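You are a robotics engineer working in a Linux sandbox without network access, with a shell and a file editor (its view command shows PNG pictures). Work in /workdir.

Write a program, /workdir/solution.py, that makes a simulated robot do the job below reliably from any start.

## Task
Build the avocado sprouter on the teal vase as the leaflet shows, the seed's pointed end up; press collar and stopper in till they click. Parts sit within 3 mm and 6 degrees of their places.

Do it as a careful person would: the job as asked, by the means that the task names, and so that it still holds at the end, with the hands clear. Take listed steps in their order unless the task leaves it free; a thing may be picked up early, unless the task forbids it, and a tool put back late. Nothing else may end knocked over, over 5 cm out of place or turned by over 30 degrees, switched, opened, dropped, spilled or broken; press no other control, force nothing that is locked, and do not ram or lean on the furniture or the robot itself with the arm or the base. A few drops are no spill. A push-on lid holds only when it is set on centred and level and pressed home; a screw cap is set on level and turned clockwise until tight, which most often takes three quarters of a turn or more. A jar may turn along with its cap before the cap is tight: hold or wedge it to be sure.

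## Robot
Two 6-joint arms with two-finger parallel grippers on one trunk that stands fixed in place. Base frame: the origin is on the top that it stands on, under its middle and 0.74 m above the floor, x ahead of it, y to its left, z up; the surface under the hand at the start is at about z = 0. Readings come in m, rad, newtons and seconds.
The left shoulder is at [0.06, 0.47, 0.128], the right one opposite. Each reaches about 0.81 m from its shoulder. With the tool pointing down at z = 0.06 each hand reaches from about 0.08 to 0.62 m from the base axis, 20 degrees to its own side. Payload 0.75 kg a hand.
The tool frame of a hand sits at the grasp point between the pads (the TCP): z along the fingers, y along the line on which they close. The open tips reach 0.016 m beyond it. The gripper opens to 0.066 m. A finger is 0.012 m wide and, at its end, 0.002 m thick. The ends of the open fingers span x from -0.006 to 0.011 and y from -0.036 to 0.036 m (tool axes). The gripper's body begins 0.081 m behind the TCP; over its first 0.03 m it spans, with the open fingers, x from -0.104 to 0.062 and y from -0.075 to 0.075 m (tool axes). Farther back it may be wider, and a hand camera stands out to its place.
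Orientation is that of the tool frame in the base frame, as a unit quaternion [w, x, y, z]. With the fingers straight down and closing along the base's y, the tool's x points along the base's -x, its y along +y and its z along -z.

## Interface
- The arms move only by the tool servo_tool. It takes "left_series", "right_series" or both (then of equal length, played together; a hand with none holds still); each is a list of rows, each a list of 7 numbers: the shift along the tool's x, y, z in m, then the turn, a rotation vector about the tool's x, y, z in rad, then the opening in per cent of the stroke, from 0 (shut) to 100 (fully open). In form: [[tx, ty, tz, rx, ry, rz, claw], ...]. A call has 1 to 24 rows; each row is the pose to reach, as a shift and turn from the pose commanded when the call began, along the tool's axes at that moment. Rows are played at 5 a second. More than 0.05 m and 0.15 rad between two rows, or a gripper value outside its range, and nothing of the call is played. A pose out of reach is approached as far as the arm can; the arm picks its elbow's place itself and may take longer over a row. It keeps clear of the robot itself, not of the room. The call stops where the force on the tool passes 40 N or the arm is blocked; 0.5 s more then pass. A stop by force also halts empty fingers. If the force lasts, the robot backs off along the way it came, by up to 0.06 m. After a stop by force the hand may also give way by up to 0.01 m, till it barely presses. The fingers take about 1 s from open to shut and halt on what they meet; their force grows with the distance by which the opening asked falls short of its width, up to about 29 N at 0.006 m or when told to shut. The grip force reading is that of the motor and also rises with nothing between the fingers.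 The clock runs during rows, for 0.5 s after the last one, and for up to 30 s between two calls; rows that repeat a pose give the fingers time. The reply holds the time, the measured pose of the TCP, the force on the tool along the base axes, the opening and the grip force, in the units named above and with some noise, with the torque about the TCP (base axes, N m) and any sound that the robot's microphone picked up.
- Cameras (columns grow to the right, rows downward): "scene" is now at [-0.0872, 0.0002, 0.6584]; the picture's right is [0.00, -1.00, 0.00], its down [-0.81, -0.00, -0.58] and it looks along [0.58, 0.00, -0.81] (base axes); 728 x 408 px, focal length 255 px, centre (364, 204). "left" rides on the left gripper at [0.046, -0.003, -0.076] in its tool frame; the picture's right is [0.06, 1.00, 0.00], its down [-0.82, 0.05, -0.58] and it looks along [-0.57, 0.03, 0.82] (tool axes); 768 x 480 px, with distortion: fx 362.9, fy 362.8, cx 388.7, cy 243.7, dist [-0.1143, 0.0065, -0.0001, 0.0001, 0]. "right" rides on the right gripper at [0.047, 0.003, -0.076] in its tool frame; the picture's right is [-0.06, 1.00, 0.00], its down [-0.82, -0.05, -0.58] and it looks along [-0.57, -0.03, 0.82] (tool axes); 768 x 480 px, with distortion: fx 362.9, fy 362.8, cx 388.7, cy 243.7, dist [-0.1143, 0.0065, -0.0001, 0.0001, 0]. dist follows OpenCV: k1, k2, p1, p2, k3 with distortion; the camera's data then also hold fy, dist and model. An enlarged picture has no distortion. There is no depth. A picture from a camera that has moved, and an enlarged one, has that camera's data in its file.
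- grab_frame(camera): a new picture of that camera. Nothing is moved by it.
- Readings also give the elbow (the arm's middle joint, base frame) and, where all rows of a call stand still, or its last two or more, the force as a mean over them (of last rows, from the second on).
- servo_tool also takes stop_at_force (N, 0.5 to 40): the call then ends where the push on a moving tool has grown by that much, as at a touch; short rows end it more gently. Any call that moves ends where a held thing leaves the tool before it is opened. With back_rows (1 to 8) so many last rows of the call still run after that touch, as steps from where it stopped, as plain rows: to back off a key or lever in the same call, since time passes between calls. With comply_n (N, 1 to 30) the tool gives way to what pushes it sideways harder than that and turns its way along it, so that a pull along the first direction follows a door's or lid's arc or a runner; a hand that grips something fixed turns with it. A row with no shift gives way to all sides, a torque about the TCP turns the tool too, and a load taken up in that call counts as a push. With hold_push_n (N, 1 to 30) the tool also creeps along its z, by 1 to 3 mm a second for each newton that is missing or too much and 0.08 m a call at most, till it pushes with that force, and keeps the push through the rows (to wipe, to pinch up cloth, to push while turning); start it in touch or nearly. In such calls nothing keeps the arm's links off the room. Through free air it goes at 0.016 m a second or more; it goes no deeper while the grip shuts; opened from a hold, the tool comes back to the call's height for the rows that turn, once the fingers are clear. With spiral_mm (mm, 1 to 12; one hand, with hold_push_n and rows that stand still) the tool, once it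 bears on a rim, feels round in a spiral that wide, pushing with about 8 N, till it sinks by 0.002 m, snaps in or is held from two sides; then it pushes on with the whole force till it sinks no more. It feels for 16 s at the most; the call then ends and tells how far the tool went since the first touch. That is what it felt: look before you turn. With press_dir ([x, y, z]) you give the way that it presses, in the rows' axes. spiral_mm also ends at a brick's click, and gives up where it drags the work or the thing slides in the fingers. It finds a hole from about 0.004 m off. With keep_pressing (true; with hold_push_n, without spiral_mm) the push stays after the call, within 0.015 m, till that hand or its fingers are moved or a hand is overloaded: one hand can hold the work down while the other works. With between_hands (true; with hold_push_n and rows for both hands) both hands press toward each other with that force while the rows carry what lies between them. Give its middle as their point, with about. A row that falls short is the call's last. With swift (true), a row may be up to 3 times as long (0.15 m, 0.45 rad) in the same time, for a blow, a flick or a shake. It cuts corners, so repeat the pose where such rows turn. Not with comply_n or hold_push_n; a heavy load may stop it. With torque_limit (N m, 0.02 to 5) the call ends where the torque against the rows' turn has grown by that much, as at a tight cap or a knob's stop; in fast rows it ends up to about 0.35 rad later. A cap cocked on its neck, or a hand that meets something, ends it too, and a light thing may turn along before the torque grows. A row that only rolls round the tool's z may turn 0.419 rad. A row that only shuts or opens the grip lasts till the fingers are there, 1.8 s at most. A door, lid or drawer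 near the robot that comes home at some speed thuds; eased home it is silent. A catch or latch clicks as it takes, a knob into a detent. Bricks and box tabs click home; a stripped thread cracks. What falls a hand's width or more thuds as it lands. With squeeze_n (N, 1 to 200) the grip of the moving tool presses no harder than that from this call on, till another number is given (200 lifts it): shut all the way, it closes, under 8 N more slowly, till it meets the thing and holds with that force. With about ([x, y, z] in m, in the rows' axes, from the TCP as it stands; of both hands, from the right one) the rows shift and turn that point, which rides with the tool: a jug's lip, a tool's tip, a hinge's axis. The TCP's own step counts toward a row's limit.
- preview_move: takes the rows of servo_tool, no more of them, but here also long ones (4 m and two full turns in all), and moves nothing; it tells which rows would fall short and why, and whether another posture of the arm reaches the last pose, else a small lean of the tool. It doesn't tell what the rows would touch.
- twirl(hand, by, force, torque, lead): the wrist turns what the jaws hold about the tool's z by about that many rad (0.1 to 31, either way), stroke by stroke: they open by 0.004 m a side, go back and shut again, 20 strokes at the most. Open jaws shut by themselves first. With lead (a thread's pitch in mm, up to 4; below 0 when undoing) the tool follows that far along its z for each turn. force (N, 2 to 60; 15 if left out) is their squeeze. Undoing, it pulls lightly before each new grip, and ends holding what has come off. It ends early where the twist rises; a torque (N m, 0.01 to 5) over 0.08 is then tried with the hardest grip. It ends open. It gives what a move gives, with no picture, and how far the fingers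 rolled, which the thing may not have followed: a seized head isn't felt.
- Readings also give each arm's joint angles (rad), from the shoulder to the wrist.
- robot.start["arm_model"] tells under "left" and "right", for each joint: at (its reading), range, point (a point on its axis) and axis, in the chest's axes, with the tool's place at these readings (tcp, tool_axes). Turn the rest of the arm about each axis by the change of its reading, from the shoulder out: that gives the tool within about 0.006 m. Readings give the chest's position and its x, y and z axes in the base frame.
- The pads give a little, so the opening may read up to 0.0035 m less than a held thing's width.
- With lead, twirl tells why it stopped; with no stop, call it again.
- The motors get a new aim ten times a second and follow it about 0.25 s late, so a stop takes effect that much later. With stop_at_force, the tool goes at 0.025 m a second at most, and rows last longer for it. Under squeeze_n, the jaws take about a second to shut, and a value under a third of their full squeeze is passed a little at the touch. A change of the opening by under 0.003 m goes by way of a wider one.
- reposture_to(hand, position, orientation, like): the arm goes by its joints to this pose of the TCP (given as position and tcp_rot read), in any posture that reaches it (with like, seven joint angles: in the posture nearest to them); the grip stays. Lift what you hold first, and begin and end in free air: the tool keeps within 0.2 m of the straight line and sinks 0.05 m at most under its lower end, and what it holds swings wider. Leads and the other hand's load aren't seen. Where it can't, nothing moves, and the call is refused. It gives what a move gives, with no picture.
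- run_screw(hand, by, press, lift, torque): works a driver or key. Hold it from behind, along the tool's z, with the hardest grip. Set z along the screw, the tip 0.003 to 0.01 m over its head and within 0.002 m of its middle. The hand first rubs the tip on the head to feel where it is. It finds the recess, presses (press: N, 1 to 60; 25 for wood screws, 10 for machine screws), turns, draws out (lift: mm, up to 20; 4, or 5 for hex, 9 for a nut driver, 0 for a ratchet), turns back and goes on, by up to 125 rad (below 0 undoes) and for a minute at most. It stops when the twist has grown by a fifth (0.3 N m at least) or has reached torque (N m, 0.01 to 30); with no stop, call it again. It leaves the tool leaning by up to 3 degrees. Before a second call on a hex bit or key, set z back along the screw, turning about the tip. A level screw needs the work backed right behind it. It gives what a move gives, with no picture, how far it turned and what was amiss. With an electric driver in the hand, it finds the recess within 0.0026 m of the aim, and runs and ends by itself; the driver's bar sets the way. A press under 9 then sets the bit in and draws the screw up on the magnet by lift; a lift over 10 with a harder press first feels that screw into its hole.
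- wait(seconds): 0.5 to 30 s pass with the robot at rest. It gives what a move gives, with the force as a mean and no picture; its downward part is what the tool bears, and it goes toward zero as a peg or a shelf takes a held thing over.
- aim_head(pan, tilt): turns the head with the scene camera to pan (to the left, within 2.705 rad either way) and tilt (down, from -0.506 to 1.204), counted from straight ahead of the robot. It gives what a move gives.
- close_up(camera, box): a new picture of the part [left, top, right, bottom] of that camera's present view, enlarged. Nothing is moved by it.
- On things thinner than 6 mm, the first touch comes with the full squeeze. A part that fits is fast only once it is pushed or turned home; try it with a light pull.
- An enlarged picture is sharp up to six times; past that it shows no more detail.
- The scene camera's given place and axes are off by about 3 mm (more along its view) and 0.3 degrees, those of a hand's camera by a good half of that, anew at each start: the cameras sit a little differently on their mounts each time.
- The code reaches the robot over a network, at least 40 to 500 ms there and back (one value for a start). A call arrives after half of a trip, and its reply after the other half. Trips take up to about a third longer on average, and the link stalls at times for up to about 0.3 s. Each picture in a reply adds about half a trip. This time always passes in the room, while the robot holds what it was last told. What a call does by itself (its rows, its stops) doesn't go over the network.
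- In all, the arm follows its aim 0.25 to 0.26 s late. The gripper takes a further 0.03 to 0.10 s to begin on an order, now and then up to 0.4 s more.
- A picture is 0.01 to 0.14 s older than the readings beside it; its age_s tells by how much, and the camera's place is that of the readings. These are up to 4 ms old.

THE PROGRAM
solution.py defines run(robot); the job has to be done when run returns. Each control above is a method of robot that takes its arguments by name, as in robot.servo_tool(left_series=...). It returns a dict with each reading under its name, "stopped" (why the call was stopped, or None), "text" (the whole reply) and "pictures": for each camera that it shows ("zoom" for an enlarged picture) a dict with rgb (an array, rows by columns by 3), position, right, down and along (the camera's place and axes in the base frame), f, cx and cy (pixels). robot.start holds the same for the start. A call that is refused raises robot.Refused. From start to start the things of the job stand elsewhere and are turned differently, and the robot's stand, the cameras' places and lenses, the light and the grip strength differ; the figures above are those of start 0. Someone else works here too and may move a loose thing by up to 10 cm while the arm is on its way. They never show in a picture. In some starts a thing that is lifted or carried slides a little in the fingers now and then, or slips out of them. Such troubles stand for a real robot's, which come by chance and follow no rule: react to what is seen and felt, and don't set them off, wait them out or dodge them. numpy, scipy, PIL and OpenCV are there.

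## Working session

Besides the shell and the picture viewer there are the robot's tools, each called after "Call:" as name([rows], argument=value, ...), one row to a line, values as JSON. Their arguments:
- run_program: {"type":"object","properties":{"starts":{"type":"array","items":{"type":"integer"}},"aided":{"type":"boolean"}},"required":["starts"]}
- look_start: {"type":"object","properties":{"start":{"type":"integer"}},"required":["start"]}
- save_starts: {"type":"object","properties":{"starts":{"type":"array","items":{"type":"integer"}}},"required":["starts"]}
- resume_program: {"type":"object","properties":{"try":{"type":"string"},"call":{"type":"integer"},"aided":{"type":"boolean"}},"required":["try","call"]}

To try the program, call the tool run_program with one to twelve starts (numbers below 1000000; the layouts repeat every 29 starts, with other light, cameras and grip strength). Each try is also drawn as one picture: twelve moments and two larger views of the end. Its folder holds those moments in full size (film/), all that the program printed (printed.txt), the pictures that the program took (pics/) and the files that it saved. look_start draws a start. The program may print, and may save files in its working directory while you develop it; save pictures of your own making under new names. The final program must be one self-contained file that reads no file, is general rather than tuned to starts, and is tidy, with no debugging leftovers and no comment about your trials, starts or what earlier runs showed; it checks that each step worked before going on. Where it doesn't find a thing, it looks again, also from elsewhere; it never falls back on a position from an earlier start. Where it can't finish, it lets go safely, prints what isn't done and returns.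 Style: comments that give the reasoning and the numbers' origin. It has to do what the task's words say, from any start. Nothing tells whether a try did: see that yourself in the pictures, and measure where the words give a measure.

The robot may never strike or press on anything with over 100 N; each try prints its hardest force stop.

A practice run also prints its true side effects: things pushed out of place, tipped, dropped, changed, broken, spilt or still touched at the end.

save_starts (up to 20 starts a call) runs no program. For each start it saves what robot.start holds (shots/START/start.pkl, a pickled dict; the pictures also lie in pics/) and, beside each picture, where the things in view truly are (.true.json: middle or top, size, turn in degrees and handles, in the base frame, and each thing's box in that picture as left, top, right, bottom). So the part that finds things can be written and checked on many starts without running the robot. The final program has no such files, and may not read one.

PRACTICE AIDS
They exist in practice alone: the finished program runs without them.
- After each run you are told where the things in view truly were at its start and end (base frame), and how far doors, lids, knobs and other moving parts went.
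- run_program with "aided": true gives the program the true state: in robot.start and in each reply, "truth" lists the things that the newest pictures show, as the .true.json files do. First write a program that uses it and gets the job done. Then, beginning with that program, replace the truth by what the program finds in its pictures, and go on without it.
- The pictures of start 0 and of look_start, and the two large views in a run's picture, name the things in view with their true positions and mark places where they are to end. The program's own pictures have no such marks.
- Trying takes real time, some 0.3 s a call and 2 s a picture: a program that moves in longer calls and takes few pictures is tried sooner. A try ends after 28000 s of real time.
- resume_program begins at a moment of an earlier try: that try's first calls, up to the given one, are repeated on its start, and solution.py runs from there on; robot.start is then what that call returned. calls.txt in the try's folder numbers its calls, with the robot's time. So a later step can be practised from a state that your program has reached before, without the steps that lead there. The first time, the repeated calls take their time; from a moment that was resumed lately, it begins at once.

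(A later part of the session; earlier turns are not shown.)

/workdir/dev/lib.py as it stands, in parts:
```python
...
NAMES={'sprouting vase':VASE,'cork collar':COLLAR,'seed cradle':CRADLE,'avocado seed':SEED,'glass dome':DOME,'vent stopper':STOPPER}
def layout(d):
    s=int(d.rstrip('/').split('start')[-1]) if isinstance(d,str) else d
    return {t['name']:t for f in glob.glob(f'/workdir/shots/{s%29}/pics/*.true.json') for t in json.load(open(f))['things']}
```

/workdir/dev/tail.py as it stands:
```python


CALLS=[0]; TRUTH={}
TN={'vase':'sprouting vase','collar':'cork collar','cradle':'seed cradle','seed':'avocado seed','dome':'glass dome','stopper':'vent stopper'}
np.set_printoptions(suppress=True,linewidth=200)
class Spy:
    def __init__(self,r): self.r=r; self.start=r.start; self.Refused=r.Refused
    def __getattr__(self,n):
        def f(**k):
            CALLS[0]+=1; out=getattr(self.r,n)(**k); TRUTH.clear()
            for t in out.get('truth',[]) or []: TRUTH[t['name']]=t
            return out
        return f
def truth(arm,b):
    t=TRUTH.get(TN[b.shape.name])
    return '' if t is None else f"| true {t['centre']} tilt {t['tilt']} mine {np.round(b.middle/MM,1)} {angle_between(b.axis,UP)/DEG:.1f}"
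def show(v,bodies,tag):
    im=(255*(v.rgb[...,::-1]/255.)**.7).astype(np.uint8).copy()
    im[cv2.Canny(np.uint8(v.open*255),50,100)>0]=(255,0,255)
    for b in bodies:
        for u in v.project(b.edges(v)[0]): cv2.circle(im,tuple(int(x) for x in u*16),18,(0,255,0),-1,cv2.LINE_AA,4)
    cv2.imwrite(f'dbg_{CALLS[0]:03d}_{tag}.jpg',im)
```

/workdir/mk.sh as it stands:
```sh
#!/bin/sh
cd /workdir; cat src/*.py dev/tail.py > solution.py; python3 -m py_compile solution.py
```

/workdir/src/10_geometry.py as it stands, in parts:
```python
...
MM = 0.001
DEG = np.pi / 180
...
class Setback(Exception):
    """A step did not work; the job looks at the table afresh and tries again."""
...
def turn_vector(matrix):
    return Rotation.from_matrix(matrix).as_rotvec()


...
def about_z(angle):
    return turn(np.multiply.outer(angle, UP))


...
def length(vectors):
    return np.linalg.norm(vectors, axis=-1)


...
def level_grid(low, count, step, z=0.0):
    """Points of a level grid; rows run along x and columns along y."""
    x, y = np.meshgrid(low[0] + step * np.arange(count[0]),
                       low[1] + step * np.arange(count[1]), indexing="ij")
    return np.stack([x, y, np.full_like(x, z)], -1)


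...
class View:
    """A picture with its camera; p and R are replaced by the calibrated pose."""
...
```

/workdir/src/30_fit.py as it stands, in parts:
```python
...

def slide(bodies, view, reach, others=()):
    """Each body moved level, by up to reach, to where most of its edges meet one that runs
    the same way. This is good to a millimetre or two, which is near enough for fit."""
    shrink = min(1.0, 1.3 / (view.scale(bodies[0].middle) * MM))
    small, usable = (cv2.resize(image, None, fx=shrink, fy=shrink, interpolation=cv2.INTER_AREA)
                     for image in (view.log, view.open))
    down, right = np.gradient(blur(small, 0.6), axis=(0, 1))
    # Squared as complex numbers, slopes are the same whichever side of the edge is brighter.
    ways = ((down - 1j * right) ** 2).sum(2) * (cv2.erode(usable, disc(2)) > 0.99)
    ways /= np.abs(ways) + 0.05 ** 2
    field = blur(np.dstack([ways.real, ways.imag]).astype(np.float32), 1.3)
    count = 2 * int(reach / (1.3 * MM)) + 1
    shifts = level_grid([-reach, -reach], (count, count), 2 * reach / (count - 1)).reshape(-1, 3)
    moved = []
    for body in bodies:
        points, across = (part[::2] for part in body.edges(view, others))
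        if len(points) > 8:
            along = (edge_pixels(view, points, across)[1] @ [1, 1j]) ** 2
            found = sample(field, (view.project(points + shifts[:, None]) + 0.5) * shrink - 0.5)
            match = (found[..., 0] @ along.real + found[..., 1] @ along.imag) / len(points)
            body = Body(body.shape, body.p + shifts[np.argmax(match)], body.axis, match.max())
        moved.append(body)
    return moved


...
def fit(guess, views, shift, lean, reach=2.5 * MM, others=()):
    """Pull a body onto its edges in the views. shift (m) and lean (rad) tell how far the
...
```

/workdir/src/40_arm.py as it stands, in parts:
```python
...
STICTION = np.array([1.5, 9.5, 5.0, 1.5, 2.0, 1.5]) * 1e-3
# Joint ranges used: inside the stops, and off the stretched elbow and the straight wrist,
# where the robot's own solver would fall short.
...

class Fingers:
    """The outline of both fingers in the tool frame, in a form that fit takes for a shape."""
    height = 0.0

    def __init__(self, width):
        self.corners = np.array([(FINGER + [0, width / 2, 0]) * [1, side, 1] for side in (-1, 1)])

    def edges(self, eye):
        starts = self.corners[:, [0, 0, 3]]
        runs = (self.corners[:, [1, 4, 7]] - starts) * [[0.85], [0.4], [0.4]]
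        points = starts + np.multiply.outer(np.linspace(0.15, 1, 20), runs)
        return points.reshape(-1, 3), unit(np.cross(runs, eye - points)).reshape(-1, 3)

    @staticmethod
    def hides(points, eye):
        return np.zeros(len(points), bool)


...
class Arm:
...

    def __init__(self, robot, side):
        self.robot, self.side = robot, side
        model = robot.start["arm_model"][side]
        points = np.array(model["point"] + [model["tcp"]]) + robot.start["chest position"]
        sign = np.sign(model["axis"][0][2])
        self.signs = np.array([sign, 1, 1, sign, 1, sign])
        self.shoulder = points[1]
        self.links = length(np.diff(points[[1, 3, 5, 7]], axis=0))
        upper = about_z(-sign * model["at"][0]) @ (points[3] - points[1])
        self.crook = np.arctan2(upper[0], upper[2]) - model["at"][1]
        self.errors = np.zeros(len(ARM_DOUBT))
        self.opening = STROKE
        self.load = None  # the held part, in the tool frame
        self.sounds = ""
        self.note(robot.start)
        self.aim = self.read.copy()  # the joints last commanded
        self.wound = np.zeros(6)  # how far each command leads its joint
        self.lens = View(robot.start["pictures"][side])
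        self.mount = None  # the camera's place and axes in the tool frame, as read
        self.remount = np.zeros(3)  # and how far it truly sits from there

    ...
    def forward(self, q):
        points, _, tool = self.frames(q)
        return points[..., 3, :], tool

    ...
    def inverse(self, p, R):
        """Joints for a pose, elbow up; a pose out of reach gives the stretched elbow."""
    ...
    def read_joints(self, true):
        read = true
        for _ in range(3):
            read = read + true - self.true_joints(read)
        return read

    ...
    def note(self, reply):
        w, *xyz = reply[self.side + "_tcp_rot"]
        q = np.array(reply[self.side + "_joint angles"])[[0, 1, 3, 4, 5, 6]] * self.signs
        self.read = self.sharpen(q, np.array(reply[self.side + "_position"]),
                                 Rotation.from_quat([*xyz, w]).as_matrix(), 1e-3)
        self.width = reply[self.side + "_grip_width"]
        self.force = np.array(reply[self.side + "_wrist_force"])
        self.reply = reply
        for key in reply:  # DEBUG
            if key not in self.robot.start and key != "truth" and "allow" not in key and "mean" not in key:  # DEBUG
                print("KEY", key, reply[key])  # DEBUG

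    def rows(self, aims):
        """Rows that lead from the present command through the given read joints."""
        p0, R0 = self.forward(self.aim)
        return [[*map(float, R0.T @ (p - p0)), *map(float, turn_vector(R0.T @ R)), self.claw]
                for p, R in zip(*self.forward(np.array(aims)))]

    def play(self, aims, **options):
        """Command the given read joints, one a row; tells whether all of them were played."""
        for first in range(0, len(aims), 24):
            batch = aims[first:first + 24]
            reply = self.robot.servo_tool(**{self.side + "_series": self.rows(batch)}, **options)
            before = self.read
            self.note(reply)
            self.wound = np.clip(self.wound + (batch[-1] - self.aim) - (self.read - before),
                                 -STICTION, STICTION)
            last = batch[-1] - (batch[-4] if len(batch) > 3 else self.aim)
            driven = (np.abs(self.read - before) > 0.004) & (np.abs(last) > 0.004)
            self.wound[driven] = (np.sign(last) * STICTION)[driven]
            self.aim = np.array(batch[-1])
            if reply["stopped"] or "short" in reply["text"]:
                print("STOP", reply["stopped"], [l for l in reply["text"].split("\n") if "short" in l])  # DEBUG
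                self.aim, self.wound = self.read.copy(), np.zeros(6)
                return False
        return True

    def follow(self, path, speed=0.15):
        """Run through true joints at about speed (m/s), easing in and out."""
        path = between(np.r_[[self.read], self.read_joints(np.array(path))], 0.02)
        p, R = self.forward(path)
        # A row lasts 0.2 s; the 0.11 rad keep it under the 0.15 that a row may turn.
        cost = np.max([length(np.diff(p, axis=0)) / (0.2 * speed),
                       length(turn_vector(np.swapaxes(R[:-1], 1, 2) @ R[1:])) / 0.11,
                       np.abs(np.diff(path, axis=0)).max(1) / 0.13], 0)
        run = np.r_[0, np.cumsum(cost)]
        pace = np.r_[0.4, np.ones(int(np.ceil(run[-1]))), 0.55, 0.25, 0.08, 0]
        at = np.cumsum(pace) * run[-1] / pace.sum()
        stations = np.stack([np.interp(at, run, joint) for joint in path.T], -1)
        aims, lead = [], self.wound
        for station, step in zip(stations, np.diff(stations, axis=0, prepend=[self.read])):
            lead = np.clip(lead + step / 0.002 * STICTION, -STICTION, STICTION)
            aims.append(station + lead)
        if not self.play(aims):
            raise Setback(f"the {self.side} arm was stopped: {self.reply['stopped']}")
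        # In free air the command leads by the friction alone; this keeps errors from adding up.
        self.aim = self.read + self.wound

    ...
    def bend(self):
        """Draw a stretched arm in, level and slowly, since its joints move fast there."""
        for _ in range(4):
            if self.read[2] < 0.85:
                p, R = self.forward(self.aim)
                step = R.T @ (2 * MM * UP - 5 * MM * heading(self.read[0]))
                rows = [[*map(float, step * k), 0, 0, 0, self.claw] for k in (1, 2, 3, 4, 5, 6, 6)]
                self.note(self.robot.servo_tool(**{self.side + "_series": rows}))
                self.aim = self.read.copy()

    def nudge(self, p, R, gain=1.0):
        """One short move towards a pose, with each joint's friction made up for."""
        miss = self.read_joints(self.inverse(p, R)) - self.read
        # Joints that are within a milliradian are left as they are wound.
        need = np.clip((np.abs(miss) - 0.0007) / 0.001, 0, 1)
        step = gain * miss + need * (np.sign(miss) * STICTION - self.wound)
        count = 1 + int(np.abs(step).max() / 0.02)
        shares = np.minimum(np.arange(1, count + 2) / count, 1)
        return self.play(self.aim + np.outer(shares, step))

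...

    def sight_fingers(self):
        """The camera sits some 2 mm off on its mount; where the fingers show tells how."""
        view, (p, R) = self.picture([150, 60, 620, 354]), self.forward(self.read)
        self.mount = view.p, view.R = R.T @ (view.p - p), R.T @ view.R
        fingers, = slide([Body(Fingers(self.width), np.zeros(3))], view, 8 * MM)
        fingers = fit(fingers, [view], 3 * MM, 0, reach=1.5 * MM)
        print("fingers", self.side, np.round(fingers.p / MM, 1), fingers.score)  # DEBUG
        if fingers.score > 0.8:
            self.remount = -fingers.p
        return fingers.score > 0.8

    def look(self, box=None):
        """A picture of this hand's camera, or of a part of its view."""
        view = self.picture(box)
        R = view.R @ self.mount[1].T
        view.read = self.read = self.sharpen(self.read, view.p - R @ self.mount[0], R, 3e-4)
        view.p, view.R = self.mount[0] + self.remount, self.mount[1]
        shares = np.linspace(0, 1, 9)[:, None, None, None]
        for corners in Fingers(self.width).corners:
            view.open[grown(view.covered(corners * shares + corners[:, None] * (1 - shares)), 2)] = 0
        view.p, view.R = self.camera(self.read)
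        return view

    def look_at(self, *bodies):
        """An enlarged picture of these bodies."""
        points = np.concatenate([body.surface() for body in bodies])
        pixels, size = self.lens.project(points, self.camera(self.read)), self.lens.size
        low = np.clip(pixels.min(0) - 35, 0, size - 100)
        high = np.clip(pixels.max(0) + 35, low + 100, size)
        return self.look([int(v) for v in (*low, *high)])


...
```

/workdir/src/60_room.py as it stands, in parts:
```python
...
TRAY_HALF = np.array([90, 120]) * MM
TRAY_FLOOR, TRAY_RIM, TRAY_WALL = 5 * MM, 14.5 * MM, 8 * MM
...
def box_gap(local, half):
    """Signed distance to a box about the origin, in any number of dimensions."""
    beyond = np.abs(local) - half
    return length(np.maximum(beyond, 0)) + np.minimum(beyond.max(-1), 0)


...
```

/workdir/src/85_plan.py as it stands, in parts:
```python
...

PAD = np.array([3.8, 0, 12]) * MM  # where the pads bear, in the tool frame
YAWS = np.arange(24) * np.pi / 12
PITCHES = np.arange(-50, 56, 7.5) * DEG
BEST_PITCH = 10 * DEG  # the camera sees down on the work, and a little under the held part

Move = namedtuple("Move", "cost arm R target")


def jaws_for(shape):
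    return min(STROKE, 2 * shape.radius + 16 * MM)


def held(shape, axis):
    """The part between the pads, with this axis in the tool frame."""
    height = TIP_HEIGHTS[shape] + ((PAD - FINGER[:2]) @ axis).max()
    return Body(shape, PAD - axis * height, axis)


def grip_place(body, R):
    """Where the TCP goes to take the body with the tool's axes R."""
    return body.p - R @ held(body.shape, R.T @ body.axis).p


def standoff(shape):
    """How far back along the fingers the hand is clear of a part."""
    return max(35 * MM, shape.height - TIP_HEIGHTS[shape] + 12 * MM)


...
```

```bash
cd /workdir && ./mk.sh && ls runs | tail -8 && ls runs/014_start37 | head -60 && cat runs/014_start37/printed.txt | cut -c1-220 | head -150
```

```text
009_start38
010_start31
011_start37
012_start31
013_start31
014_start31
014_start37
015_start32
calls.txt
dbg_043_standoff.jpg
dbg_052_load.jpg
dbg_054_load.jpg
dbg_054_seat.jpg
dbg_061_load.jpg
dbg_061_seat.jpg
dbg_076_set.jpg
dbg_081_standoff.jpg
dbg_087_load.jpg
dbg_089_load.jpg
dbg_089_seat.jpg
dbg_094_load.jpg
dbg_094_seat.jpg
dbg_103_set.jpg
dbg_108_standoff.jpg
dbg_119_load.jpg
dbg_122_load.jpg
dbg_122_seat.jpg
dbg_126_load.jpg
dbg_126_seat.jpg
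dbg_136_set.jpg
dbg_142_standoff.jpg
dbg_154_load.jpg
dbg_157_load.jpg
dbg_157_seat.jpg
dbg_161_load.jpg
dbg_161_seat.jpg
dbg_185_set.jpg
dbg_191_standoff.jpg
dbg_200_load.jpg
dbg_202_load.jpg
dbg_202_seat.jpg
dbg_210_load.jpg
dbg_210_seat.jpg
dbg_229_set.jpg
film
film.png
pics
printed.txt
solution.py
tray 0.069
  spot vase 0.62
    vase [0.84]
  spot cradle 0.74
    cradle [0.9, 0.45, 0.32, 0.34, 0.35]
  spot stopper 0.72
    stopper [0.99, 0.61, 0.35, 0.43, 0.44]
  spot seed 0.8
    seed [0.82, 0.72, 0.65, 0.53, 0.33]
  spot dome 0.85
    dome [0.64, 0.3, 0.31, 0.29, 0.31]
  spot collar 0.39
    collar [0.84, 0.37, 0.35, 0.32, 0.27]
fingers left [-1.7 -1.   2.3] 0.9999591708183289
learn left 0.96 32 moved [ 4.9  7.5 -0.5] [0.4  3.78 1.48] rms 0.14
learn left 0.94 39 moved [-5.3 -1.4 -0.2] [-0.28  0.3   0.19] rms 0.18
learn left 0.92 31 moved [-2.6 -0.9 -0.4] [-0.06  0.15  0.  ] rms 0.2
learn left 0.88 28 moved [-1.1 -0.9  0.2] [-0.07  0.06  0.08] rms 0.23
fingers right [ 0.2 -0.1  0.9] 0.983328104019165
learn right 0.92 28 moved [-1.2 -0.6 -2.2] [ 0.17 -0.25  1.98] rms 0.22
learn right 0.94 32 moved [ 1.7 -0.4  0.2] [-0.02 -0.18  0.17] rms 0.22
learn right 0.94 32 moved [ 0.4 -0.2  0.3] [-0.05 -0.06  0.02] rms 0.22
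learn right 0.95 36 moved [0.6 0.1 0. ] [ 0.08 -0.05  0.05] rms 0.22
  direct 1.41
collar right 1.41 pitch 25 [0.302 0.085 0.103] call 40
learn right 0.87 8 moved [ 0.2 -0.3 -0.4] [-0.07 -0.02  0.04] rms 0.36
    collar [0.92, 0.43, 0.3, 0.35, 0.25]
  arrive [-1.1 -0.6 -1.8]
  width 0.0565 32.1
  load [-0.5  0.9 -0.5] [-0.3 -0.7  0.2] 0.88 | true [0.359, -0.155, 0.032] tilt 1 mine [ 358.3 -155.8   32. ] 0.6
  load [ 1.2  0.1 -0.5] [ 0.1 -0.4 -0. ] 0.83 | true [0.307, 0.089, 0.138] tilt 0 mine [305.4  88.7 138.3] 0.6
  seat vase [304.5  85.5  -0. ] 0.78 [-0.  0. -0.] 0.78 | true [0.307, 0.086, 0.056] tilt 0 mine [304.5  85.5  56. ] 0.0
  load [ 0.1 -0.  -0.1] [-0.1  0.3  0. ] 0.85 | true [0.307, 0.086, 0.129] tilt 0 mine [304.7  85.4 129.8] 0.5
  seat vase [304.5  85.6  -0.1] 0.8 [-0.  0.  0.] 0.79 | true [0.307, 0.086, 0.056] tilt 0 mine [304.5  85.5  55.9] 0.0
   lower [-1.3 -0.3  7.7] [-2.1 -3.4 -0.1] [-2.6  0.8 -4.7]
   lower [-1.1 -0.3  7.6] [-1.  -3.7  0.1] [-1.8  1.  -6.6]
   lower [0.8 0.1 7.6] [0.8 1.9 2.6] [-2.8  0.9 -8.5]
   lower [-0.1 -0.   4. ] [-0.4 -0.8  0.8] [-2.6  0.9 -6.9]
   lower [-0.2  0.2  1.6] [2.7 7.2 2.6] [-2.2  0.6  1.8]
KEY heard snap
   lower [-0.1 -0.4  0.5] [3.4 7.2 5.4] [-2.1  1.   0.9]
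  set [-0.1  0.1  0.4] [0.1 0.1] 0.89 | true [0.307, 0.086, 0.115] tilt 0 mine [304.5  85.6 114.8] 0.2
  direct 1.48
cradle right 1.48 pitch 25 [0.304 0.086 0.117] call 78
learn right 0.82 14 moved [0.5 0.3 0.7] [ 0.14 -0.03 -0.04] rms 0.38
    cradle [0.97, 0.35, 0.39, 0.34, 0.37]
  arrive [-0.2  0.4 -0.2]
  width 0.0455 32.0
  load [ 0.4  0.6 -0.5] [ 0.1 -0.2 -0. ] 0.95 | true [0.175, -0.227, 0.029] tilt 0 mine [ 175.1 -227.3   29.2] 0.2
  load [ 0.2  0.  -0. ] [ 0.1  0.1 -0. ] 0.93 | true [0.309, 0.091, 0.146] tilt 1 mine [307.6  90.9 146.4] 1.1
  seat collar [304.8  86.1   0.5] 0.83 [0. 0. 0.] 0.84 | true [0.307, 0.086, 0.115] tilt 0 mine [304.9  86.2 115. ] 0.0
  load [ 0.   0.  -0.1] [ 0.  0. -0.] 0.94 | true [0.307, 0.086, 0.137] tilt 0 mine [305.8  85.8 137.2] 0.1
  seat collar [304.8  85.9   0.2] 0.74 [-0.   0.   0.1] 0.67 | true [0.307, 0.086, 0.115] tilt 0 mine [304.8  86.  114.7] 0.0
   lower [-1.9 -0.1  7.5] [2.9 5.9 2.9] [ 1.  -0.2 -8.3]
   lower [-1.  -0.5  7.6] [-1.4 -5.2 -2. ] [  2.1   0.  -10.4]
   lower [-0.8  0.8  8.1] [-0.3  0.8  1.9] [  2.2  -0.7 -12.9]
  set [-0.   0.2 -0.4] [0.1 0.1] 0.96 | true [0.307, 0.086, 0.126] tilt 0 mine [304.8  86.2 126. ] 0.2
  direct 1.57
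seed right 1.57 pitch 25 [0.305 0.086 0.123] call 105
learn right 0.89 14 moved [-0.1 -0.1 -0.1] [-0.02 -0.    0.01] rms 0.37
    seed [0.99, 0.45, 0.43, 0.72, 0.3]
  arrive [-1.  -0.   0.3]
  width 0.0304 31.7
  load [-1.3 -0.4  1.6] [ 0.3  2.9 -0.1] 0.93 | true [0.309, -0.307, 0.041] tilt 0 mine [ 308.6 -305.7   39.9] 3.1
  load [-0.5 -0.1  1.1] [-0.1  2.   0.1] 0.91 | true [0.307, 0.088, 0.168] tilt 2 mine [306.9  89.6 165.9] 2.8
  seat cradle [304.6  85.9  -0.2] 0.89 [ 0.   0.1 -0.1] 0.89 | true [0.307, 0.086, 0.126] tilt 0 mine [304.7  86.1 125.9] 0.0
  load [-0.2 -0.   0.3] [ 0.2  1.4 -0.1] 0.94 | true [0.304, 0.085, 0.163] tilt 5 mine [303.9  87.2 161.2] 1.3
  seat cradle [304.6  85.9  -0.3] 0.87 [ 0.1  0.1 -0.1] 0.89 | true [0.307, 0.086, 0.126] tilt 0 mine [304.8  86.2 125.8] 0.0
   lower [-0.   0.1 13.5] [ 3.3 11.   0.2] [ 1.8 -2.   2.8]
   lower [ 0.1  0.1 13.2] [1.7 5.  1.4] [ 2.  -1.6 -7.2]
   lower [ 0.9 -0.4 13.2] [0.6 1.1 0.8] [ 1.1 -1.2 -9.2]
  set [-0.  -1.2  0. ] [0.6 0.8] 0.96 | true [0.307, 0.086, 0.145] tilt 0 mine [305.   85.3 144.5] 1.0
  direct 1.19
dome right 1.19 pitch 33 [0.305 0.086 0.125] call 138
learn right 0.91 26 moved [ 0.4  0.2 -0. ] [0.14 0.05 0.03] rms 0.38
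    dome [0.76, 0.21, 0.21, 0.21, 0.23]
  arrive [-0.   1.  -0.1]
  width 0.0526 31.9
  load [ 0.4 -0.9 -0.9] [ 0.1 -0.5 -0.1] 0.61 | true [0.291, -0.24, 0.064] tilt 0 mine [ 290.9 -241.    64.6] 0.7
  load [ 0.1 -0.   0.3] [-0.   0.5  0. ] 0.65 | true [0.309, 0.086, 0.219] tilt 2 mine [307.2  85.8 218.7] 1.4
  seat cradle [305.2  86.2   0.1] 0.93 [-0.1  0.2  0. ] 0.8 | true [0.307, 0.086, 0.126] tilt 0 mine [305.2  86.4 126.3] 0.0
  load [-0.   0.   0.1] [ 0.  0. -0.] 0.67 | true [0.306, 0.087, 0.182] tilt 0 mine [304.6  86.8 181.8] 0.2
  seat cradle [305.  86.   0.] 0.81 [-0.1 -0.  -0.1] 0.64 | true [0.307, 0.086, 0.126] tilt 0 mine [305.   85.9 126.1] 0.0
   lower [ 0.1 -0.2 14.9] [-2.3 -8.  -3.6] [  3.3   0.6 -14.4]
   lower [ 0.6  1.1 15.1] [0.9 0.3 2.4] [  2.7  -0.7 -16.6]
   lower [ 0.7 -0.  13.1] [1.3 3.4 1.7] [  2.2  -0.8 -13.7]
   lower [ 0.7 -0.1 10.6] [2.  4.7 1.8] [  1.2  -0.5 -13.2]
   lower [ 0.7 -0.1 10.5] [0.9 2.6 1.4] [  0.6  -0.6 -13.4]
   lower [ 0.8 -0.6  5.4] [2.6 6.9 1.3] [-0.1 -0.3 -8.1]
   lower [ 0.9 -0.3  5.4] [1.5 3.2 0.8] [ -0.9  -0.2 -10. ]
   lower [ 0.4 -0.4  0.2] [3.3 8.  1.7] [-1.2  0.2 -6.8]
   lower [ 0.5 -0.   0.2] [3.  5.8 2. ] [-1.6  0.1 -9.1]
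   lower [0.7 0.3 0.1] [0.7 0.1 0.5] [ -2.2   0.  -14.3]
  set [ 0.9  1.  -0.5] [0.1 0.3] 0.71 | true [0.308, 0.087, 0.167] tilt 0 mine [306.   87.1 166.5] 0.3
  direct 1.09
stopper left 1.09 pitch 25 [0.306 0.087 0.199] call 187
learn left 0.77 16 moved [0.1 0.3 0. ] [ 0.05 -0.    0.01] rms 0.41
    stopper [0.87, 0.31, 0.43, 0.42, 0.4]
  arrive [-0.2 -1.7  1.6]
  width 0.0245 32.4
  load [ 2.2  0.8 -0.9] [ 1.3  0.3 -0.6] 0.95 | true [0.173, -0.128, 0.025] tilt 2 mine [ 172.9 -128.3   25.2] 1.8
  load [ 0.1  0.  -0.1] [-0.1  0.2  0. ] 0.85 | true [0.313, 0.088, 0.239] tilt 1 mine [309.9  89.2 238.4] 1.3
  seat dome [303.8  87.8  -0.4] 0.77 [ 0.1  0.1 -0. ] 0.68 | true [0.308, 0.087, 0.167] tilt 0 mine [304.3  87.9 166.6] 0.1
  load [-0.  0.  0.] [-0.1 -0.   0.1] 0.87 | true [0.308, 0.088, 0.223] tilt 1 mine [304.8  89.2 223. ] 0.3
  seat dome [303.9  87.8  -0.5] 0.77 [ 0.1  0.2 -0. ] 0.69 | true [0.308, 0.087, 0.167] tilt 0 mine [304.5  88.  166.5] 0.2
   lower [-0.2 -0.1  9.1] [ 2.4 -6.   3.2] [-0.5 -0.3 -1.3]
   lower [-0.1 -0.3  8.3] [ 2.3 -6.2  3.8] [-0.4  0.  -2.2]
   lower [-0.1 -0.3  6. ] [ 1.4 -5.9  2.2] [-0.3  0.3 -1.9]
   lower [-0.8  0.2  3.2] [ 3.1 -6.6  3. ] [ 0.4  0.1 -1.1]
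   lower [-0.6 -0.4  1.6] [ 1.6 -7.1  2.4] [ 0.8  0.5 -1.5]
KEY heard snap
   lower [-0.2 -0.1 -0.2] [ 1.3 -7.7  4.8] [ 0.9  0.5 -1.7]
  set [ 1.  -0.6  0.2] [ 0.1 -0.2] 0.92 | true [0.308, 0.086, 0.211] tilt 0 mine [305.6  87.3 210.6] 0.2
```

View /workdir/start0/pics/000_scene.png

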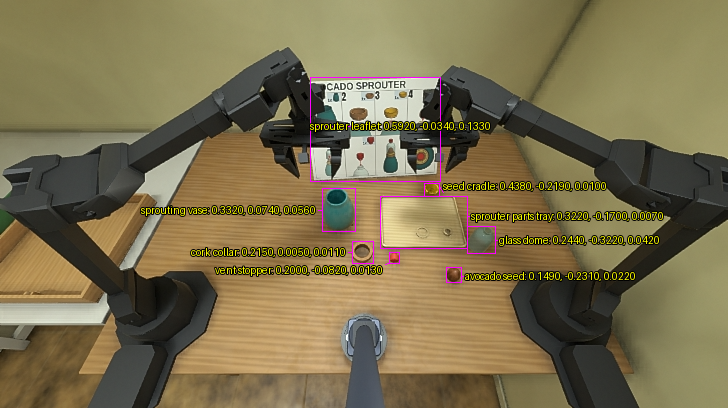

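```bash
cd /workdir && cat mont.py lay.py && ls runs/014_start37/pics | head -70 && head -50 runs/014_start37/calls.txt | cut -c1-160 && tail -3 runs/014_start37/calls.txt | cut -c1-160
```

```text
import sys,cv2,numpy as np
def mont(files,out,cols=2,scale=1.0,label=True):
    ims=[cv2.imread(f) if isinstance(f,str) else f for f in files]
    h=max(i.shape[0] for i in ims); w=max(i.shape[1] for i in ims)
    rows=(len(ims)+cols-1)//cols
    M=np.zeros((rows*h,cols*w,3),np.uint8)
    for k,i in enumerate(ims):
        i=i.copy()
        if label and isinstance(files[k],str): cv2.putText(i,'/'.join(files[k].split('/')[-3:]),(3,int(14/min(scale,1))),0,0.45/min(scale,1),(0,255,255),max(1,int(1/scale)))
        M[k//cols*h:k//cols*h+i.shape[0],k%cols*w:k%cols*w+i.shape[1]]=i
    if scale!=1: M=cv2.resize(M,None,fx=scale,fy=scale,interpolation=cv2.INTER_AREA if scale<1 else cv2.INTER_CUBIC)
    cv2.imwrite(out,M)
if __name__=='__main__':
    mont(sys.argv[4:],sys.argv[1],int(sys.argv[2]),float(sys.argv[3]))
import json,glob,pickle,numpy as np
for s in range(29):
    th={}
    for f in glob.glob(f'shots/{s}/pics/*.true.json'):
        for t in json.load(open(f))['things']: th[t['name']]=t
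    st=pickle.load(open(f'shots/{s}/start.pkl','rb'))
    print('==',s, st['left_position'], st['right_position'], [ (k,v) for k,v in st.items() if 'head' in k])
    for n in sorted(th):
        t=th[n]; print('   ',n.ljust(22),t['centre'],t['size'],t['yaw'],t['tilt'],{k:v for k,v in t.items() if k not in('name','centre','size','yaw','tilt','box','foot_top_z')} or '')
000_left.json
000_left.png
000_right.json
000_right.png
000_scene.json
000_scene.png
008_scene.json
008_scene.png
009_zoom.json
009_zoom.png
010_zoom.json
010_zoom.png
011_zoom.json
011_zoom.png
012_zoom.json
012_zoom.png
013_zoom.json
013_zoom.png
014_zoom.json
014_zoom.png
015_zoom.json
015_zoom.png
016_zoom.json
016_zoom.png
018_zoom.json
018_zoom.png
019_zoom.json
019_zoom.png
020_zoom.json
020_zoom.png
021_left.json
021_left.png
024_left.json
024_left.png
027_left.json
027_left.png
030_left.json
030_left.png
033_left.json
033_left.png
037_zoom.json
037_zoom.png
038_right.json
038_right.png
041_right.json
041_right.png
043_right.json
043_right.png
046_right.json
046_right.png
048_right.json
048_right.png
054_right.json
054_right.png
055_zoom.json
055_zoom.png
066_zoom.json
066_zoom.png
069_zoom.json
069_zoom.png
077_zoom.json
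077_zoom.png
094_zoom.json
094_zoom.png
099_right.json
099_right.png
101_zoom.json
101_zoom.png
108_zoom.json
108_zoom.png
1 2.1 s servo_tool
2 4.1 s servo_tool
3 9.2 s servo_tool
4 13.2 s servo_tool
5 14.5 s aim_head
6 14.6 s grab_frame
7 14.8 s close_up
8 15.1 s close_up
9 15.4 s close_up
10 15.6 s close_up
11 18.1 s close_up
12 18.4 s close_up
13 19.3 s close_up
14 20.1 s close_up
15 20.7 s close_up
16 21.9 s close_up
17 22.9 s close_up
18 23.2 s grab_frame
19 28.3 s servo_tool
20 28.5 s grab_frame
21 35.0 s servo_tool
22 35.1 s grab_frame
23 42.9 s servo_tool
24 43.0 s grab_frame
25 49.4 s servo_tool
26 49.5 s grab_frame
27 55.6 s servo_tool
28 57.2 s servo_tool
29 57.4 s close_up
30 57.7 s grab_frame
31 62.8 s servo_tool
32 62.9 s grab_frame
33 67.3 s servo_tool
34 67.4 s grab_frame
35 73.1 s servo_tool
36 73.3 s grab_frame
37 77.4 s servo_tool
38 77.5 s grab_frame
39 83.6 s servo_tool
40 85.1 s servo_tool
41 91.1 s servo_tool
42 91.2 s grab_frame
43 91.7 s close_up
44 94.3 s servo_tool
45 97.0 s servo_tool
46 98.1 s servo_tool
47 99.1 s servo_tool
48 100.2 s servo_tool
49 101.2 s servo_tool
50 102.7 s servo_tool
228 381.7 s servo_tool
229 381.9 s close_up
230 386.8 s servo_tool
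```

View /workdir/runs/014_start37/film.png

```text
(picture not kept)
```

```bash
cd /workdir && grep -h "learn\|fingers" runs/014_start31/printed.txt | cut -c1-150; grep -h "^learn" runs/0*/printed.txt | awk '{print $3}' | sort -n | uniq -c | tr '\n' ';' | tr -s ' '; echo; cat dev/p1.py | head -40; python3 - <<'E'
import pickle
st=pickle.load(open('/workdir/shots/0/start.pkl','rb'))
print([k for k in st]); print(st['text'][:1500])
E
```

```text
fingers left [ 2.   0.2 -1.1] 0.9999963045120239
learn left 0.38 12 
learn left 0.95 39 moved [ -7.2 -12.7  -2.8] [-2.46 -0.93 -4.18] rms 0.15
learn left 0.94 35 moved [ 7.7 -1.1  2.3] [-0.76 -0.62 -0.28] rms 0.18
learn left 0.94 24 moved [ 3.8  2.9 -1.2] [ 0.19 -0.2  -0.12] rms 0.24
fingers right [1.5 0.7 1.7] 0.9663495421409607
learn right 0.9 22 moved [14.5 -4.4 -0.6] [-0.63  0.5   0.17] rms 0.28
learn right 0.95 30 moved [-14.7   2.9   1.4] [-1.65  0.11 -0.19] rms 0.72
learn right 0.81 23 moved [1.9 1.3 4.2] [-0.11 -1.15  0.18] rms 1.55
learn right 0.92 17 moved [ 0.7  1.3 -2.8] [ 0.07  0.11 -0.08] rms 1.58
learn right 0.92 14 moved [-1.5 -1.2 -1. ] [ 0.15  0.09 -0.12] rms 1.55
learn left 0.88 22 moved [ 0.1  0.  -0. ] [ 0.    0.   -0.01] rms 1.47
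learn right 0.95 26 moved [-0.5 -0.2 -0. ] [ 0.05 -0.03 -0.03] rms 1.4
learn right 0.8 15 moved [-1.4  0.6  0.2] [-0.09 -0.29 -0.07] rms 1.41
learn left 0.89 14 moved [ 1.4  0.6 -0.2] [ 0.08 -0.11 -0.04] rms 1.38
 7 0.0; 1 0.32; 1 0.38; 1 0.49; 1 0.58; 1 0.63; 1 0.69; 1 0.71; 1 0.72; 1 0.74; 1 0.76; 1 0.77; 4 0.78; 1 0.79; 1 0.8; 1 0.81; 3 0.82; 2 0.83; 1 0.84; 2 0.85; 2 0.86; 5 0.87; 5 0.88; 7 0.89; 2 0.9; 5 0.91; 11 0.92; 4 0.93; 13 0.94; 10 0.95; 11 0.96; 2 0.97;
exec(open('/workdir/dev/lib.py').read())
def stitch(views):
    cells=level_grid(MAP_LOW,MAP_COUNT,MM); total=0; weight=0
    for v in views:
        px=v.project(cells); w=sample(cv2.distanceTransform(v.open.astype(np.uint8),cv2.DIST_L1,3),px)[...,None]**2
        total=total+w*sample(v.rgb.astype(np.float32),px); weight=weight+w
    eye=views[0].p
    row,col=(eye[:2]-MAP_LOW)/MM+0.5
    t=View(dict(rgb=total/np.maximum(weight,1e-6),position=eye,right=[0,1,0],down=[1,0,0],along=-UP,f=eye[2]/MM,cx=col,cy=row))
    t.open*=weight[...,0]>1
    return t
ims=[]
for s in (29,31,32,38):
    vs=[View(loadpic(f)) for f in sorted(glob.glob(f'runs/009_start{s}/pics/*zoom.png'))]
    print([np.round(v.p,4) for v in vs],[v.focal for v in vs])
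    t=stitch(vs); ims.append(np.uint8(t.rgb[::-1,::-1,::-1]))
mont(ims,'/tmp/v/a.png',2,0.65)
['stopped', 'text', 'clock', 'left_position', 'left_tcp_rot', 'left_wrist_force', 'left_ft_torque', 'left_grip_width', 'left_gripper_force', 'left_joint angles', 'left_elbow', 'right_position', 'right_tcp_rot', 'right_wrist_force', 'right_ft_torque', 'right_grip_width', 'right_gripper_force', 'right_joint angles', 'right_elbow', 'chest position', 'chest axes', 'head pan, tilt', 'pictures', 'arm_model']
clock: 0.0
left_position: [0.2696, 0.1032, 0.283]
left_tcp_rot: [-0.004, 0.003, 1.0, 0.007]
left_wrist_force: [0.1, 1.3, 0.1]
left_ft_torque: [-0.05, 0.03, 0.02]
left_grip_width: 0.0657
left_gripper_force: 0.0
left_joint angles: [1.052, 0.267, 0.0, 1.03, 0.0, 1.861, 1.045]
left_elbow: [0.1286, 0.3518, 0.4037]
right_position: [0.3165, -0.1544, 0.2397]
right_tcp_rot: [-0.006, -0.003, 1.0, -0.005]
right_wrist_force: [0.1, 0.2, -0.6]
right_ft_torque: [0.01, 0.03, -0.01]
right_grip_width: 0.0658
right_gripper_force: 0.2
right_joint angles: [0.887, 0.175, 0.0, 1.307, 0.003, 1.676, 0.881]
right_elbow: [0.1292, -0.3849, 0.4126]
chest position: [-0.0001, -0.0, 0.128]
chest axes: [[1.0, 0.0, 0.0], [0.0, 1.0, 0.0], [0.0, 0.0, 1.0]]
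head pan, tilt: [0.003, 0.949]
```

```bash
cd /workdir && df -h /workdir | tail -1; du -sh runs; python3 - <<'E'
exec(open('/workdir/dev/lib.py').read())
for s in range(29):
    L=layout(s); tr=L.get('sprouter parts tray')
    out=[]
    for n,sh in NAMES.items():
        t=L.get(n)
        if t is None: out.append(sh.name+':?'); continue
        c=np.array(t['centre'])
        b=box_gap(((c-tr['centre'])@about_z(tr['yaw']*DEG))[:2],TRAY_HALF) if tr else 9
        if t['tilt']>1 or abs(c[2]-sh.height/2-(TRAY_FLOOR if b<0 else 0))>0.0016: out.append(f"{sh.name} {t['centre']} tilt {t['tilt']} beyond {b/MM:.0f}")
    print(s, L['sprouting vase']['centre'][:2], out)
E
```

```text
/dev/vda        252G  2.1G   80G   3% /
549M	runs
0 [0.332, 0.074] ['cradle [0.438, -0.219, 0.01] tilt 0 beyond -4', 'stopper [0.2, -0.082, 0.013] tilt 90 beyond 2']
1 [0.326, 0.101] []
2 [0.204, 0.077] []
3 [0.288, 0.074] ['cradle [0.4, -0.029, 0.011] tilt 6 beyond 51']
4 [0.312, 0.149] ['stopper [0.396, -0.277, 0.017] tilt 0 beyond 17']
5 [0.273, 0.091] ['cradle [0.418, -0.031, 0.011] tilt 6 beyond 49']
6 [0.248, 0.066] ['cradle [0.111, -0.137, 0.011] tilt 6 beyond -9', 'seed [0.256, -0.267, 0.027] tilt 0 beyond 7', 'stopper [0.103, -0.227, 0.013] tilt 90 beyond -1']
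7 [0.3, 0.051] []
8 [0.307, 0.086] []
9 [0.319, 0.089] ['collar [0.207, -0.181, 0.013] tilt 6 beyond -5', 'cradle [0.33, -0.311, 0.011] tilt 6 beyond 51']
10 [0.205, 0.017] ['seed [0.32, -0.12, 0.027] tilt 2 beyond 10', 'stopper [0.375, -0.291, 0.012] tilt 0 beyond -17']
11 [0.135, 0.087] []
12 [0.297, 0.06] ['stopper [0.119, -0.216, 0.012] tilt 0 beyond -17']
13 [0.165, 0.163] ['seed [0.329, -0.231, 0.022] tilt 0 beyond -13']
14 [0.287, 0.084] ['stopper [0.22, -0.192, 0.012] tilt 0 beyond -16']
15 [0.375, 0.06] []
16 [0.166, 0.046] []
17 [0.306, 0.083] ['seed [0.209, -0.135, 0.022] tilt 0 beyond -7']
18 [0.336, 0.157] []
19 [0.208, 0.058] ['stopper [0.159, -0.335, 0.012] tilt 180 beyond 75']
20 [0.223, 0.042] ['cradle [0.316, -0.076, 0.015] tilt 0 beyond 4']
21 [0.287, 0.048] []
22 [0.297, 0.068] []
23 [0.289, 0.14] []
24 [0.315, 0.092] ['collar [0.319, -0.315, 0.013] tilt 6 beyond 55']
25 [0.384, 0.105] ['cradle [0.273, -0.076, 0.015] tilt 0 beyond 4']
26 [0.291, 0.147] []
27 [0.342, 0.057] ['seed [0.439, -0.193, 0.022] tilt 0 beyond -3']
28 [0.338, 0.076] []
```

```bash
cd /workdir && cp -r src /tmp/src_v1 && python3 - <<'E'
import re
def sub(f,a,b,n=1):
    s=open(f).read(); assert s.count(a)>=1,(f,a); open(f,'w').write(s.replace(a,b) if n==0 else s.replace(a,b,n))
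f='src/40_arm.py'
sub(f,'''

class Fingers:''','''PAD = np.array([3.8, 0, 12]) * MM  # where the pads bear, in the tool frame


class Link:
    """The robot's calls, with a refusal as a setback and with an ear on the catches."""

    def __init__(self, robot):
        self.robot, self.start = robot, robot.start
        self.catches = 0  # how many have clicked home and not popped out again

    def call(self, name, **arguments):
        try:
            reply = getattr(self.robot, name)(**arguments)
        except self.robot.Refused as refusal:
            raise Setback(f"{name} was refused: {refusal}") from refusal
        heard = str(reply.get("heard"))
        self.catches += heard.count("snap") - heard.count("pop")
        return reply

    def picture(self, camera, box=None):
        if box is None:
            return View(self.call("grab_frame", camera=camera)["pictures"][camera])
        box = [int(value) for value in box]
        return View(self.call("close_up", camera=camera, box=box)["pictures"]["zoom"])


class Fingers:''')
sub(f,'''    def __init__(self, robot, side):
        self.robot, self.side = robot, side
        model = robot.start["arm_model"][side]
        points = np.array(model["point"] + [model["tcp"]]) + robot.start["chest position"]''','''    def __init__(self, link, side):
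        self.link, self.side = link, side
        model = link.start["arm_model"][side]
        points = np.array(model["point"] + [model["tcp"]]) + link.start["chest position"]''')
sub(f,'''        self.sounds = ""
        self.note(robot.start)''','''        self.note(link.start)''')
sub(f,'View(robot.start["pictures"][side])','View(link.start["pictures"][side])')
sub(f,'''        self.reply = reply
        for key in reply:  # DEBUG
            if key not in self.robot.start and key != "truth" and "allow" not in key and "mean" not in key:  # DEBUG
                print("KEY", key, reply[key])  # DEBUG
''','''        self.stopped = reply["stopped"] or ("out of reach" if "short" in reply["text"] else None)
''')
s=open(f).read()
a=s.index('    def play(self'); b=s.index('    def follow(self')
s=s[:a]+'''    def servo(self, rows):
        self.note(self.link.call("servo_tool", **{self.side + "_series": rows}))

    def play(self, aims):
        """Command the given read joints, one a row."""
        for first in range(0, len(aims), 24):
            batch, before = aims[first:first + 24], self.read
            self.servo(self.rows(batch))
            if self.stopped:
                # After a stop the robot takes up its command from where the arm is.
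                self.aim, self.wound = self.read.copy(), np.zeros(6)
                raise Setback(f"the {self.side} arm was stopped: {self.stopped}")
            self.wound = np.clip(self.wound + (batch[-1] - self.aim) - (self.read - before),
                                 -STICTION, STICTION)
            last = batch[-1] - (batch[-4] if len(batch) > 3 else self.aim)
            driven = (np.abs(self.read - before) > 0.004) & (np.abs(last) > 0.004)
            self.wound[driven] = (np.sign(last) * STICTION)[driven]
            self.aim = np.array(batch[-1])

'''+s[b:]
s=s.replace('''        if not self.play(aims):
            raise Setback(f"the {self.side} arm was stopped: {self.reply['stopped']}")
''','''        self.play(aims)
''')
s=s.replace('''                rows = [[*map(float, step * k), 0, 0, 0, self.claw] for k in (1, 2, 3, 4, 5, 6, 6)]
                self.note(self.robot.servo_tool(**{self.side + "_series": rows}))
''','''                self.servo([[*map(float, step * k), 0, 0, 0, self.claw]
                            for k in (1, 2, 3, 4, 5, 6, 6)])
''')
a=s.index('    def nudge(self'); b=s.index('    def sight_fingers')
s=s[:a]+'''    def tip(self, pose=None):
        """The point that has to be placed exactly: the held part's foot, or else the pads."""
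        p, R = pose or self.pose
        return p + R @ (PAD if self.load is None else self.load.p)

    def flexed(self, q, shift, weights=1.0, first=2):
        """True joints that shift the tip from q by the elbow and wrist (or the wrist) alone."""
        goal, q, probes = self.tip(self.forward(q)) + shift, q.copy(), np.eye(6)[first:5] * 1e-4
        for _ in range(3):
            tip = self.tip(self.forward(q))
            slopes = (self.tip(self.forward(q + probes)) - tip) / 1e-4 * weights
            q[first:5] += np.linalg.lstsq(slopes.T, (goal - tip) * weights, rcond=None)[0]
        return q

    def tilt(self, q, R):
        return length(turn_vector(self.forward(q)[1] @ R.T))

    def nudge(self, shift, R):
        """One short move of the tip. The heavy joints stick and then jump by millimetres, so
        they rest, and the hand leans a little off the axes R instead."""
        now = self.joints
        goal = self.flexed(now, shift)
        if -0.006 < (goal - now)[2] * np.sign(self.wound[2]) < 0 and abs(shift[2]) < MM:
            goal = self.flexed(now, shift, np.array([1, 1, 0.3]), 3)
        if self.tilt(goal, R) > MOST_TILT:
            goal = self.inverse(self.tip() + shift - self.tip((0, R)), R)
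        miss = self.read_joints(goal) - self.read
        # Joints that are within a milliradian are left as they are wound.
        need = np.clip((np.abs(miss) - 0.0007) / 0.001, 0, 1)
        step = miss + need * (np.sign(miss) * STICTION - self.wound)
        count = 1 + int(np.abs(step).max() / 0.02)
        before = self.tip(), self.read  # DEBUG
        self.play(self.aim + np.outer(np.minimum(np.arange(1, count + 2) / count, 1), step))
        log("    nudge", np.round(shift / MM, 1), "err", np.round((self.tip() - before[0] - shift) / MM, 1), "want", np.round(miss[:5] * 1e3, 1), "got", np.round((self.read - before[1])[:5] * 1e3, 1), "F", self.force)  # DEBUG

    def settle(self, p, R, within):
        """Nudge until the tip is where this pose would have it."""
        for _ in range(10):
            miss = self.tip((p, R)) - self.tip()
            if length(miss) < within:
                return
            self.nudge(0.9 * miss, R)

    def grip(self, opening):
        self.opening = opening
        self.play([self.aim] * 3)

'''+s[b:]
s=s.replace('self.picture([150, 60, 620, 354]), self.forward(self.read)','self.link.picture(self.side, [150, 60, 620, 354]), self.forward(self.read)')
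s=s.replace('view = self.picture(box)','view = self.link.picture(self.side, box)')
s=s.replace('return self.look([int(v) for v in (*low, *high)])','return self.look([*low, *high])')
s=s.replace('''# Joint ranges used''','''MOST_TILT = 3 * DEG  # half of what the task allows a part
# Joint ranges used''')
open(f,'w').write(s)
sub('src/85_plan.py','PAD = np.array([3.8, 0, 12]) * MM  # where the pads bear, in the tool frame\n','')
f='src/30_fit.py'
sub(f,'''def slide(bodies, view, reach, others=()):
    """Each body moved level, by up to reach, to where most of its edges meet one that runs
    the same way. This is good to a millimetre or two, which is near enough for fit."""''','''def slide(bodies, view, reach, others=(), plane=np.eye(3)[:2]):
    """Each body moved in a plane, by up to reach, to where most of its edges meet one that
    runs the same way. This is good to a millimetre or two, which is near enough for fit."""''')
sub(f,'''    shifts = level_grid([-reach, -reach], (count, count), 2 * reach / (count - 1)).reshape(-1, 3)
''','''    shifts = level_grid([-reach, -reach], (count, count), 2 * reach / (count - 1))
    shifts = shifts.reshape(-1, 3)[:, :2] @ plane
''')
E
sed -i 's/^\(\s*\)print(\(.*# DEBUG\)$/\1log(\2/' src/*.py; grep -n "DEBUG" src/*.py | cut -c1-110
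```

```text
src/40_arm.py:279:        before = self.tip(), self.read  # DEBUG
src/40_arm.py:281:        log("    nudge", np.round(shift / MM, 1), "err", np.round((self.tip() - before[0] - 
src/40_arm.py:301:        log("fingers", self.side, np.round(fingers.p / MM, 1), fingers.score)  # DEBUG
src/50_calib.py:182:        log("learn", arm.side, round(alike, 2), len(ties[0]) if ties else 0, end=" ")  # D
src/50_calib.py:184:            log()  # DEBUG
src/50_calib.py:196:        p0, R0 = view.p, view.R  # DEBUG
src/50_calib.py:198:        log("moved", np.round((view.p - p0) / MM, 1), np.round(turn_vector(view.R @ R0.T) 
src/50_calib.py:225:        self.rms = round(float(np.std(misses[0])), 2)  # DEBUG
src/70_survey.py:90:    log("tray", round(best[0], 3))  # DEBUG
src/70_survey.py:113:        log("  spot", shape.name, round(share, 2))  # DEBUG
src/80_scout.py:55:        log("   ", shape.name, [round(b.score, 2) for b in found])  # DEBUG
src/85_plan.py:112:    log("  direct", round(best(moves).cost, 2))  # DEBUG
src/90_job.py:22:        show(view, [found], "standoff")  # DEBUG
src/90_job.py:31:        log("  arrive", np.round((arm.pose[0] - p) / MM, 1))  # DEBUG
src/90_job.py:34:        log("  width", arm.width, arm.reply[arm.side + "_gripper_force"])  # DEBUG
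src/90_job.py:51:        show(view, [body], "load")  # DEBUG
src/90_job.py:53:        log("  load", np.round((load.middle - arm.load.middle) / MM, 1), np.round(np.cross(ar
src/90_job.py:61:        show(views[-1], [pile], "seat")  # DEBUG
src/90_job.py:67:        log("  seat", support.name, np.round(pile.p / MM, 1), round(pile.score, 2), np.round(
src/90_job.py:122:        show(view, [body], "set")  # DEBUG
src/90_job.py:123:        log("  set", np.round((body.p - target.p) / MM, 1), np.round(body.axis[:2] / DEG, 1)
src/90_job.py:133:            log("   lower", np.round((arm.pose[0] - p) / MM, 1), arm.force, np.round((arm.fo
src/90_job.py:147:                log(shape.name, move.arm.side, round(move.cost, 2), "pitch", round(np.arcsin
src/90_job.py:162:    robot = Spy(robot)  # DEBUG
```

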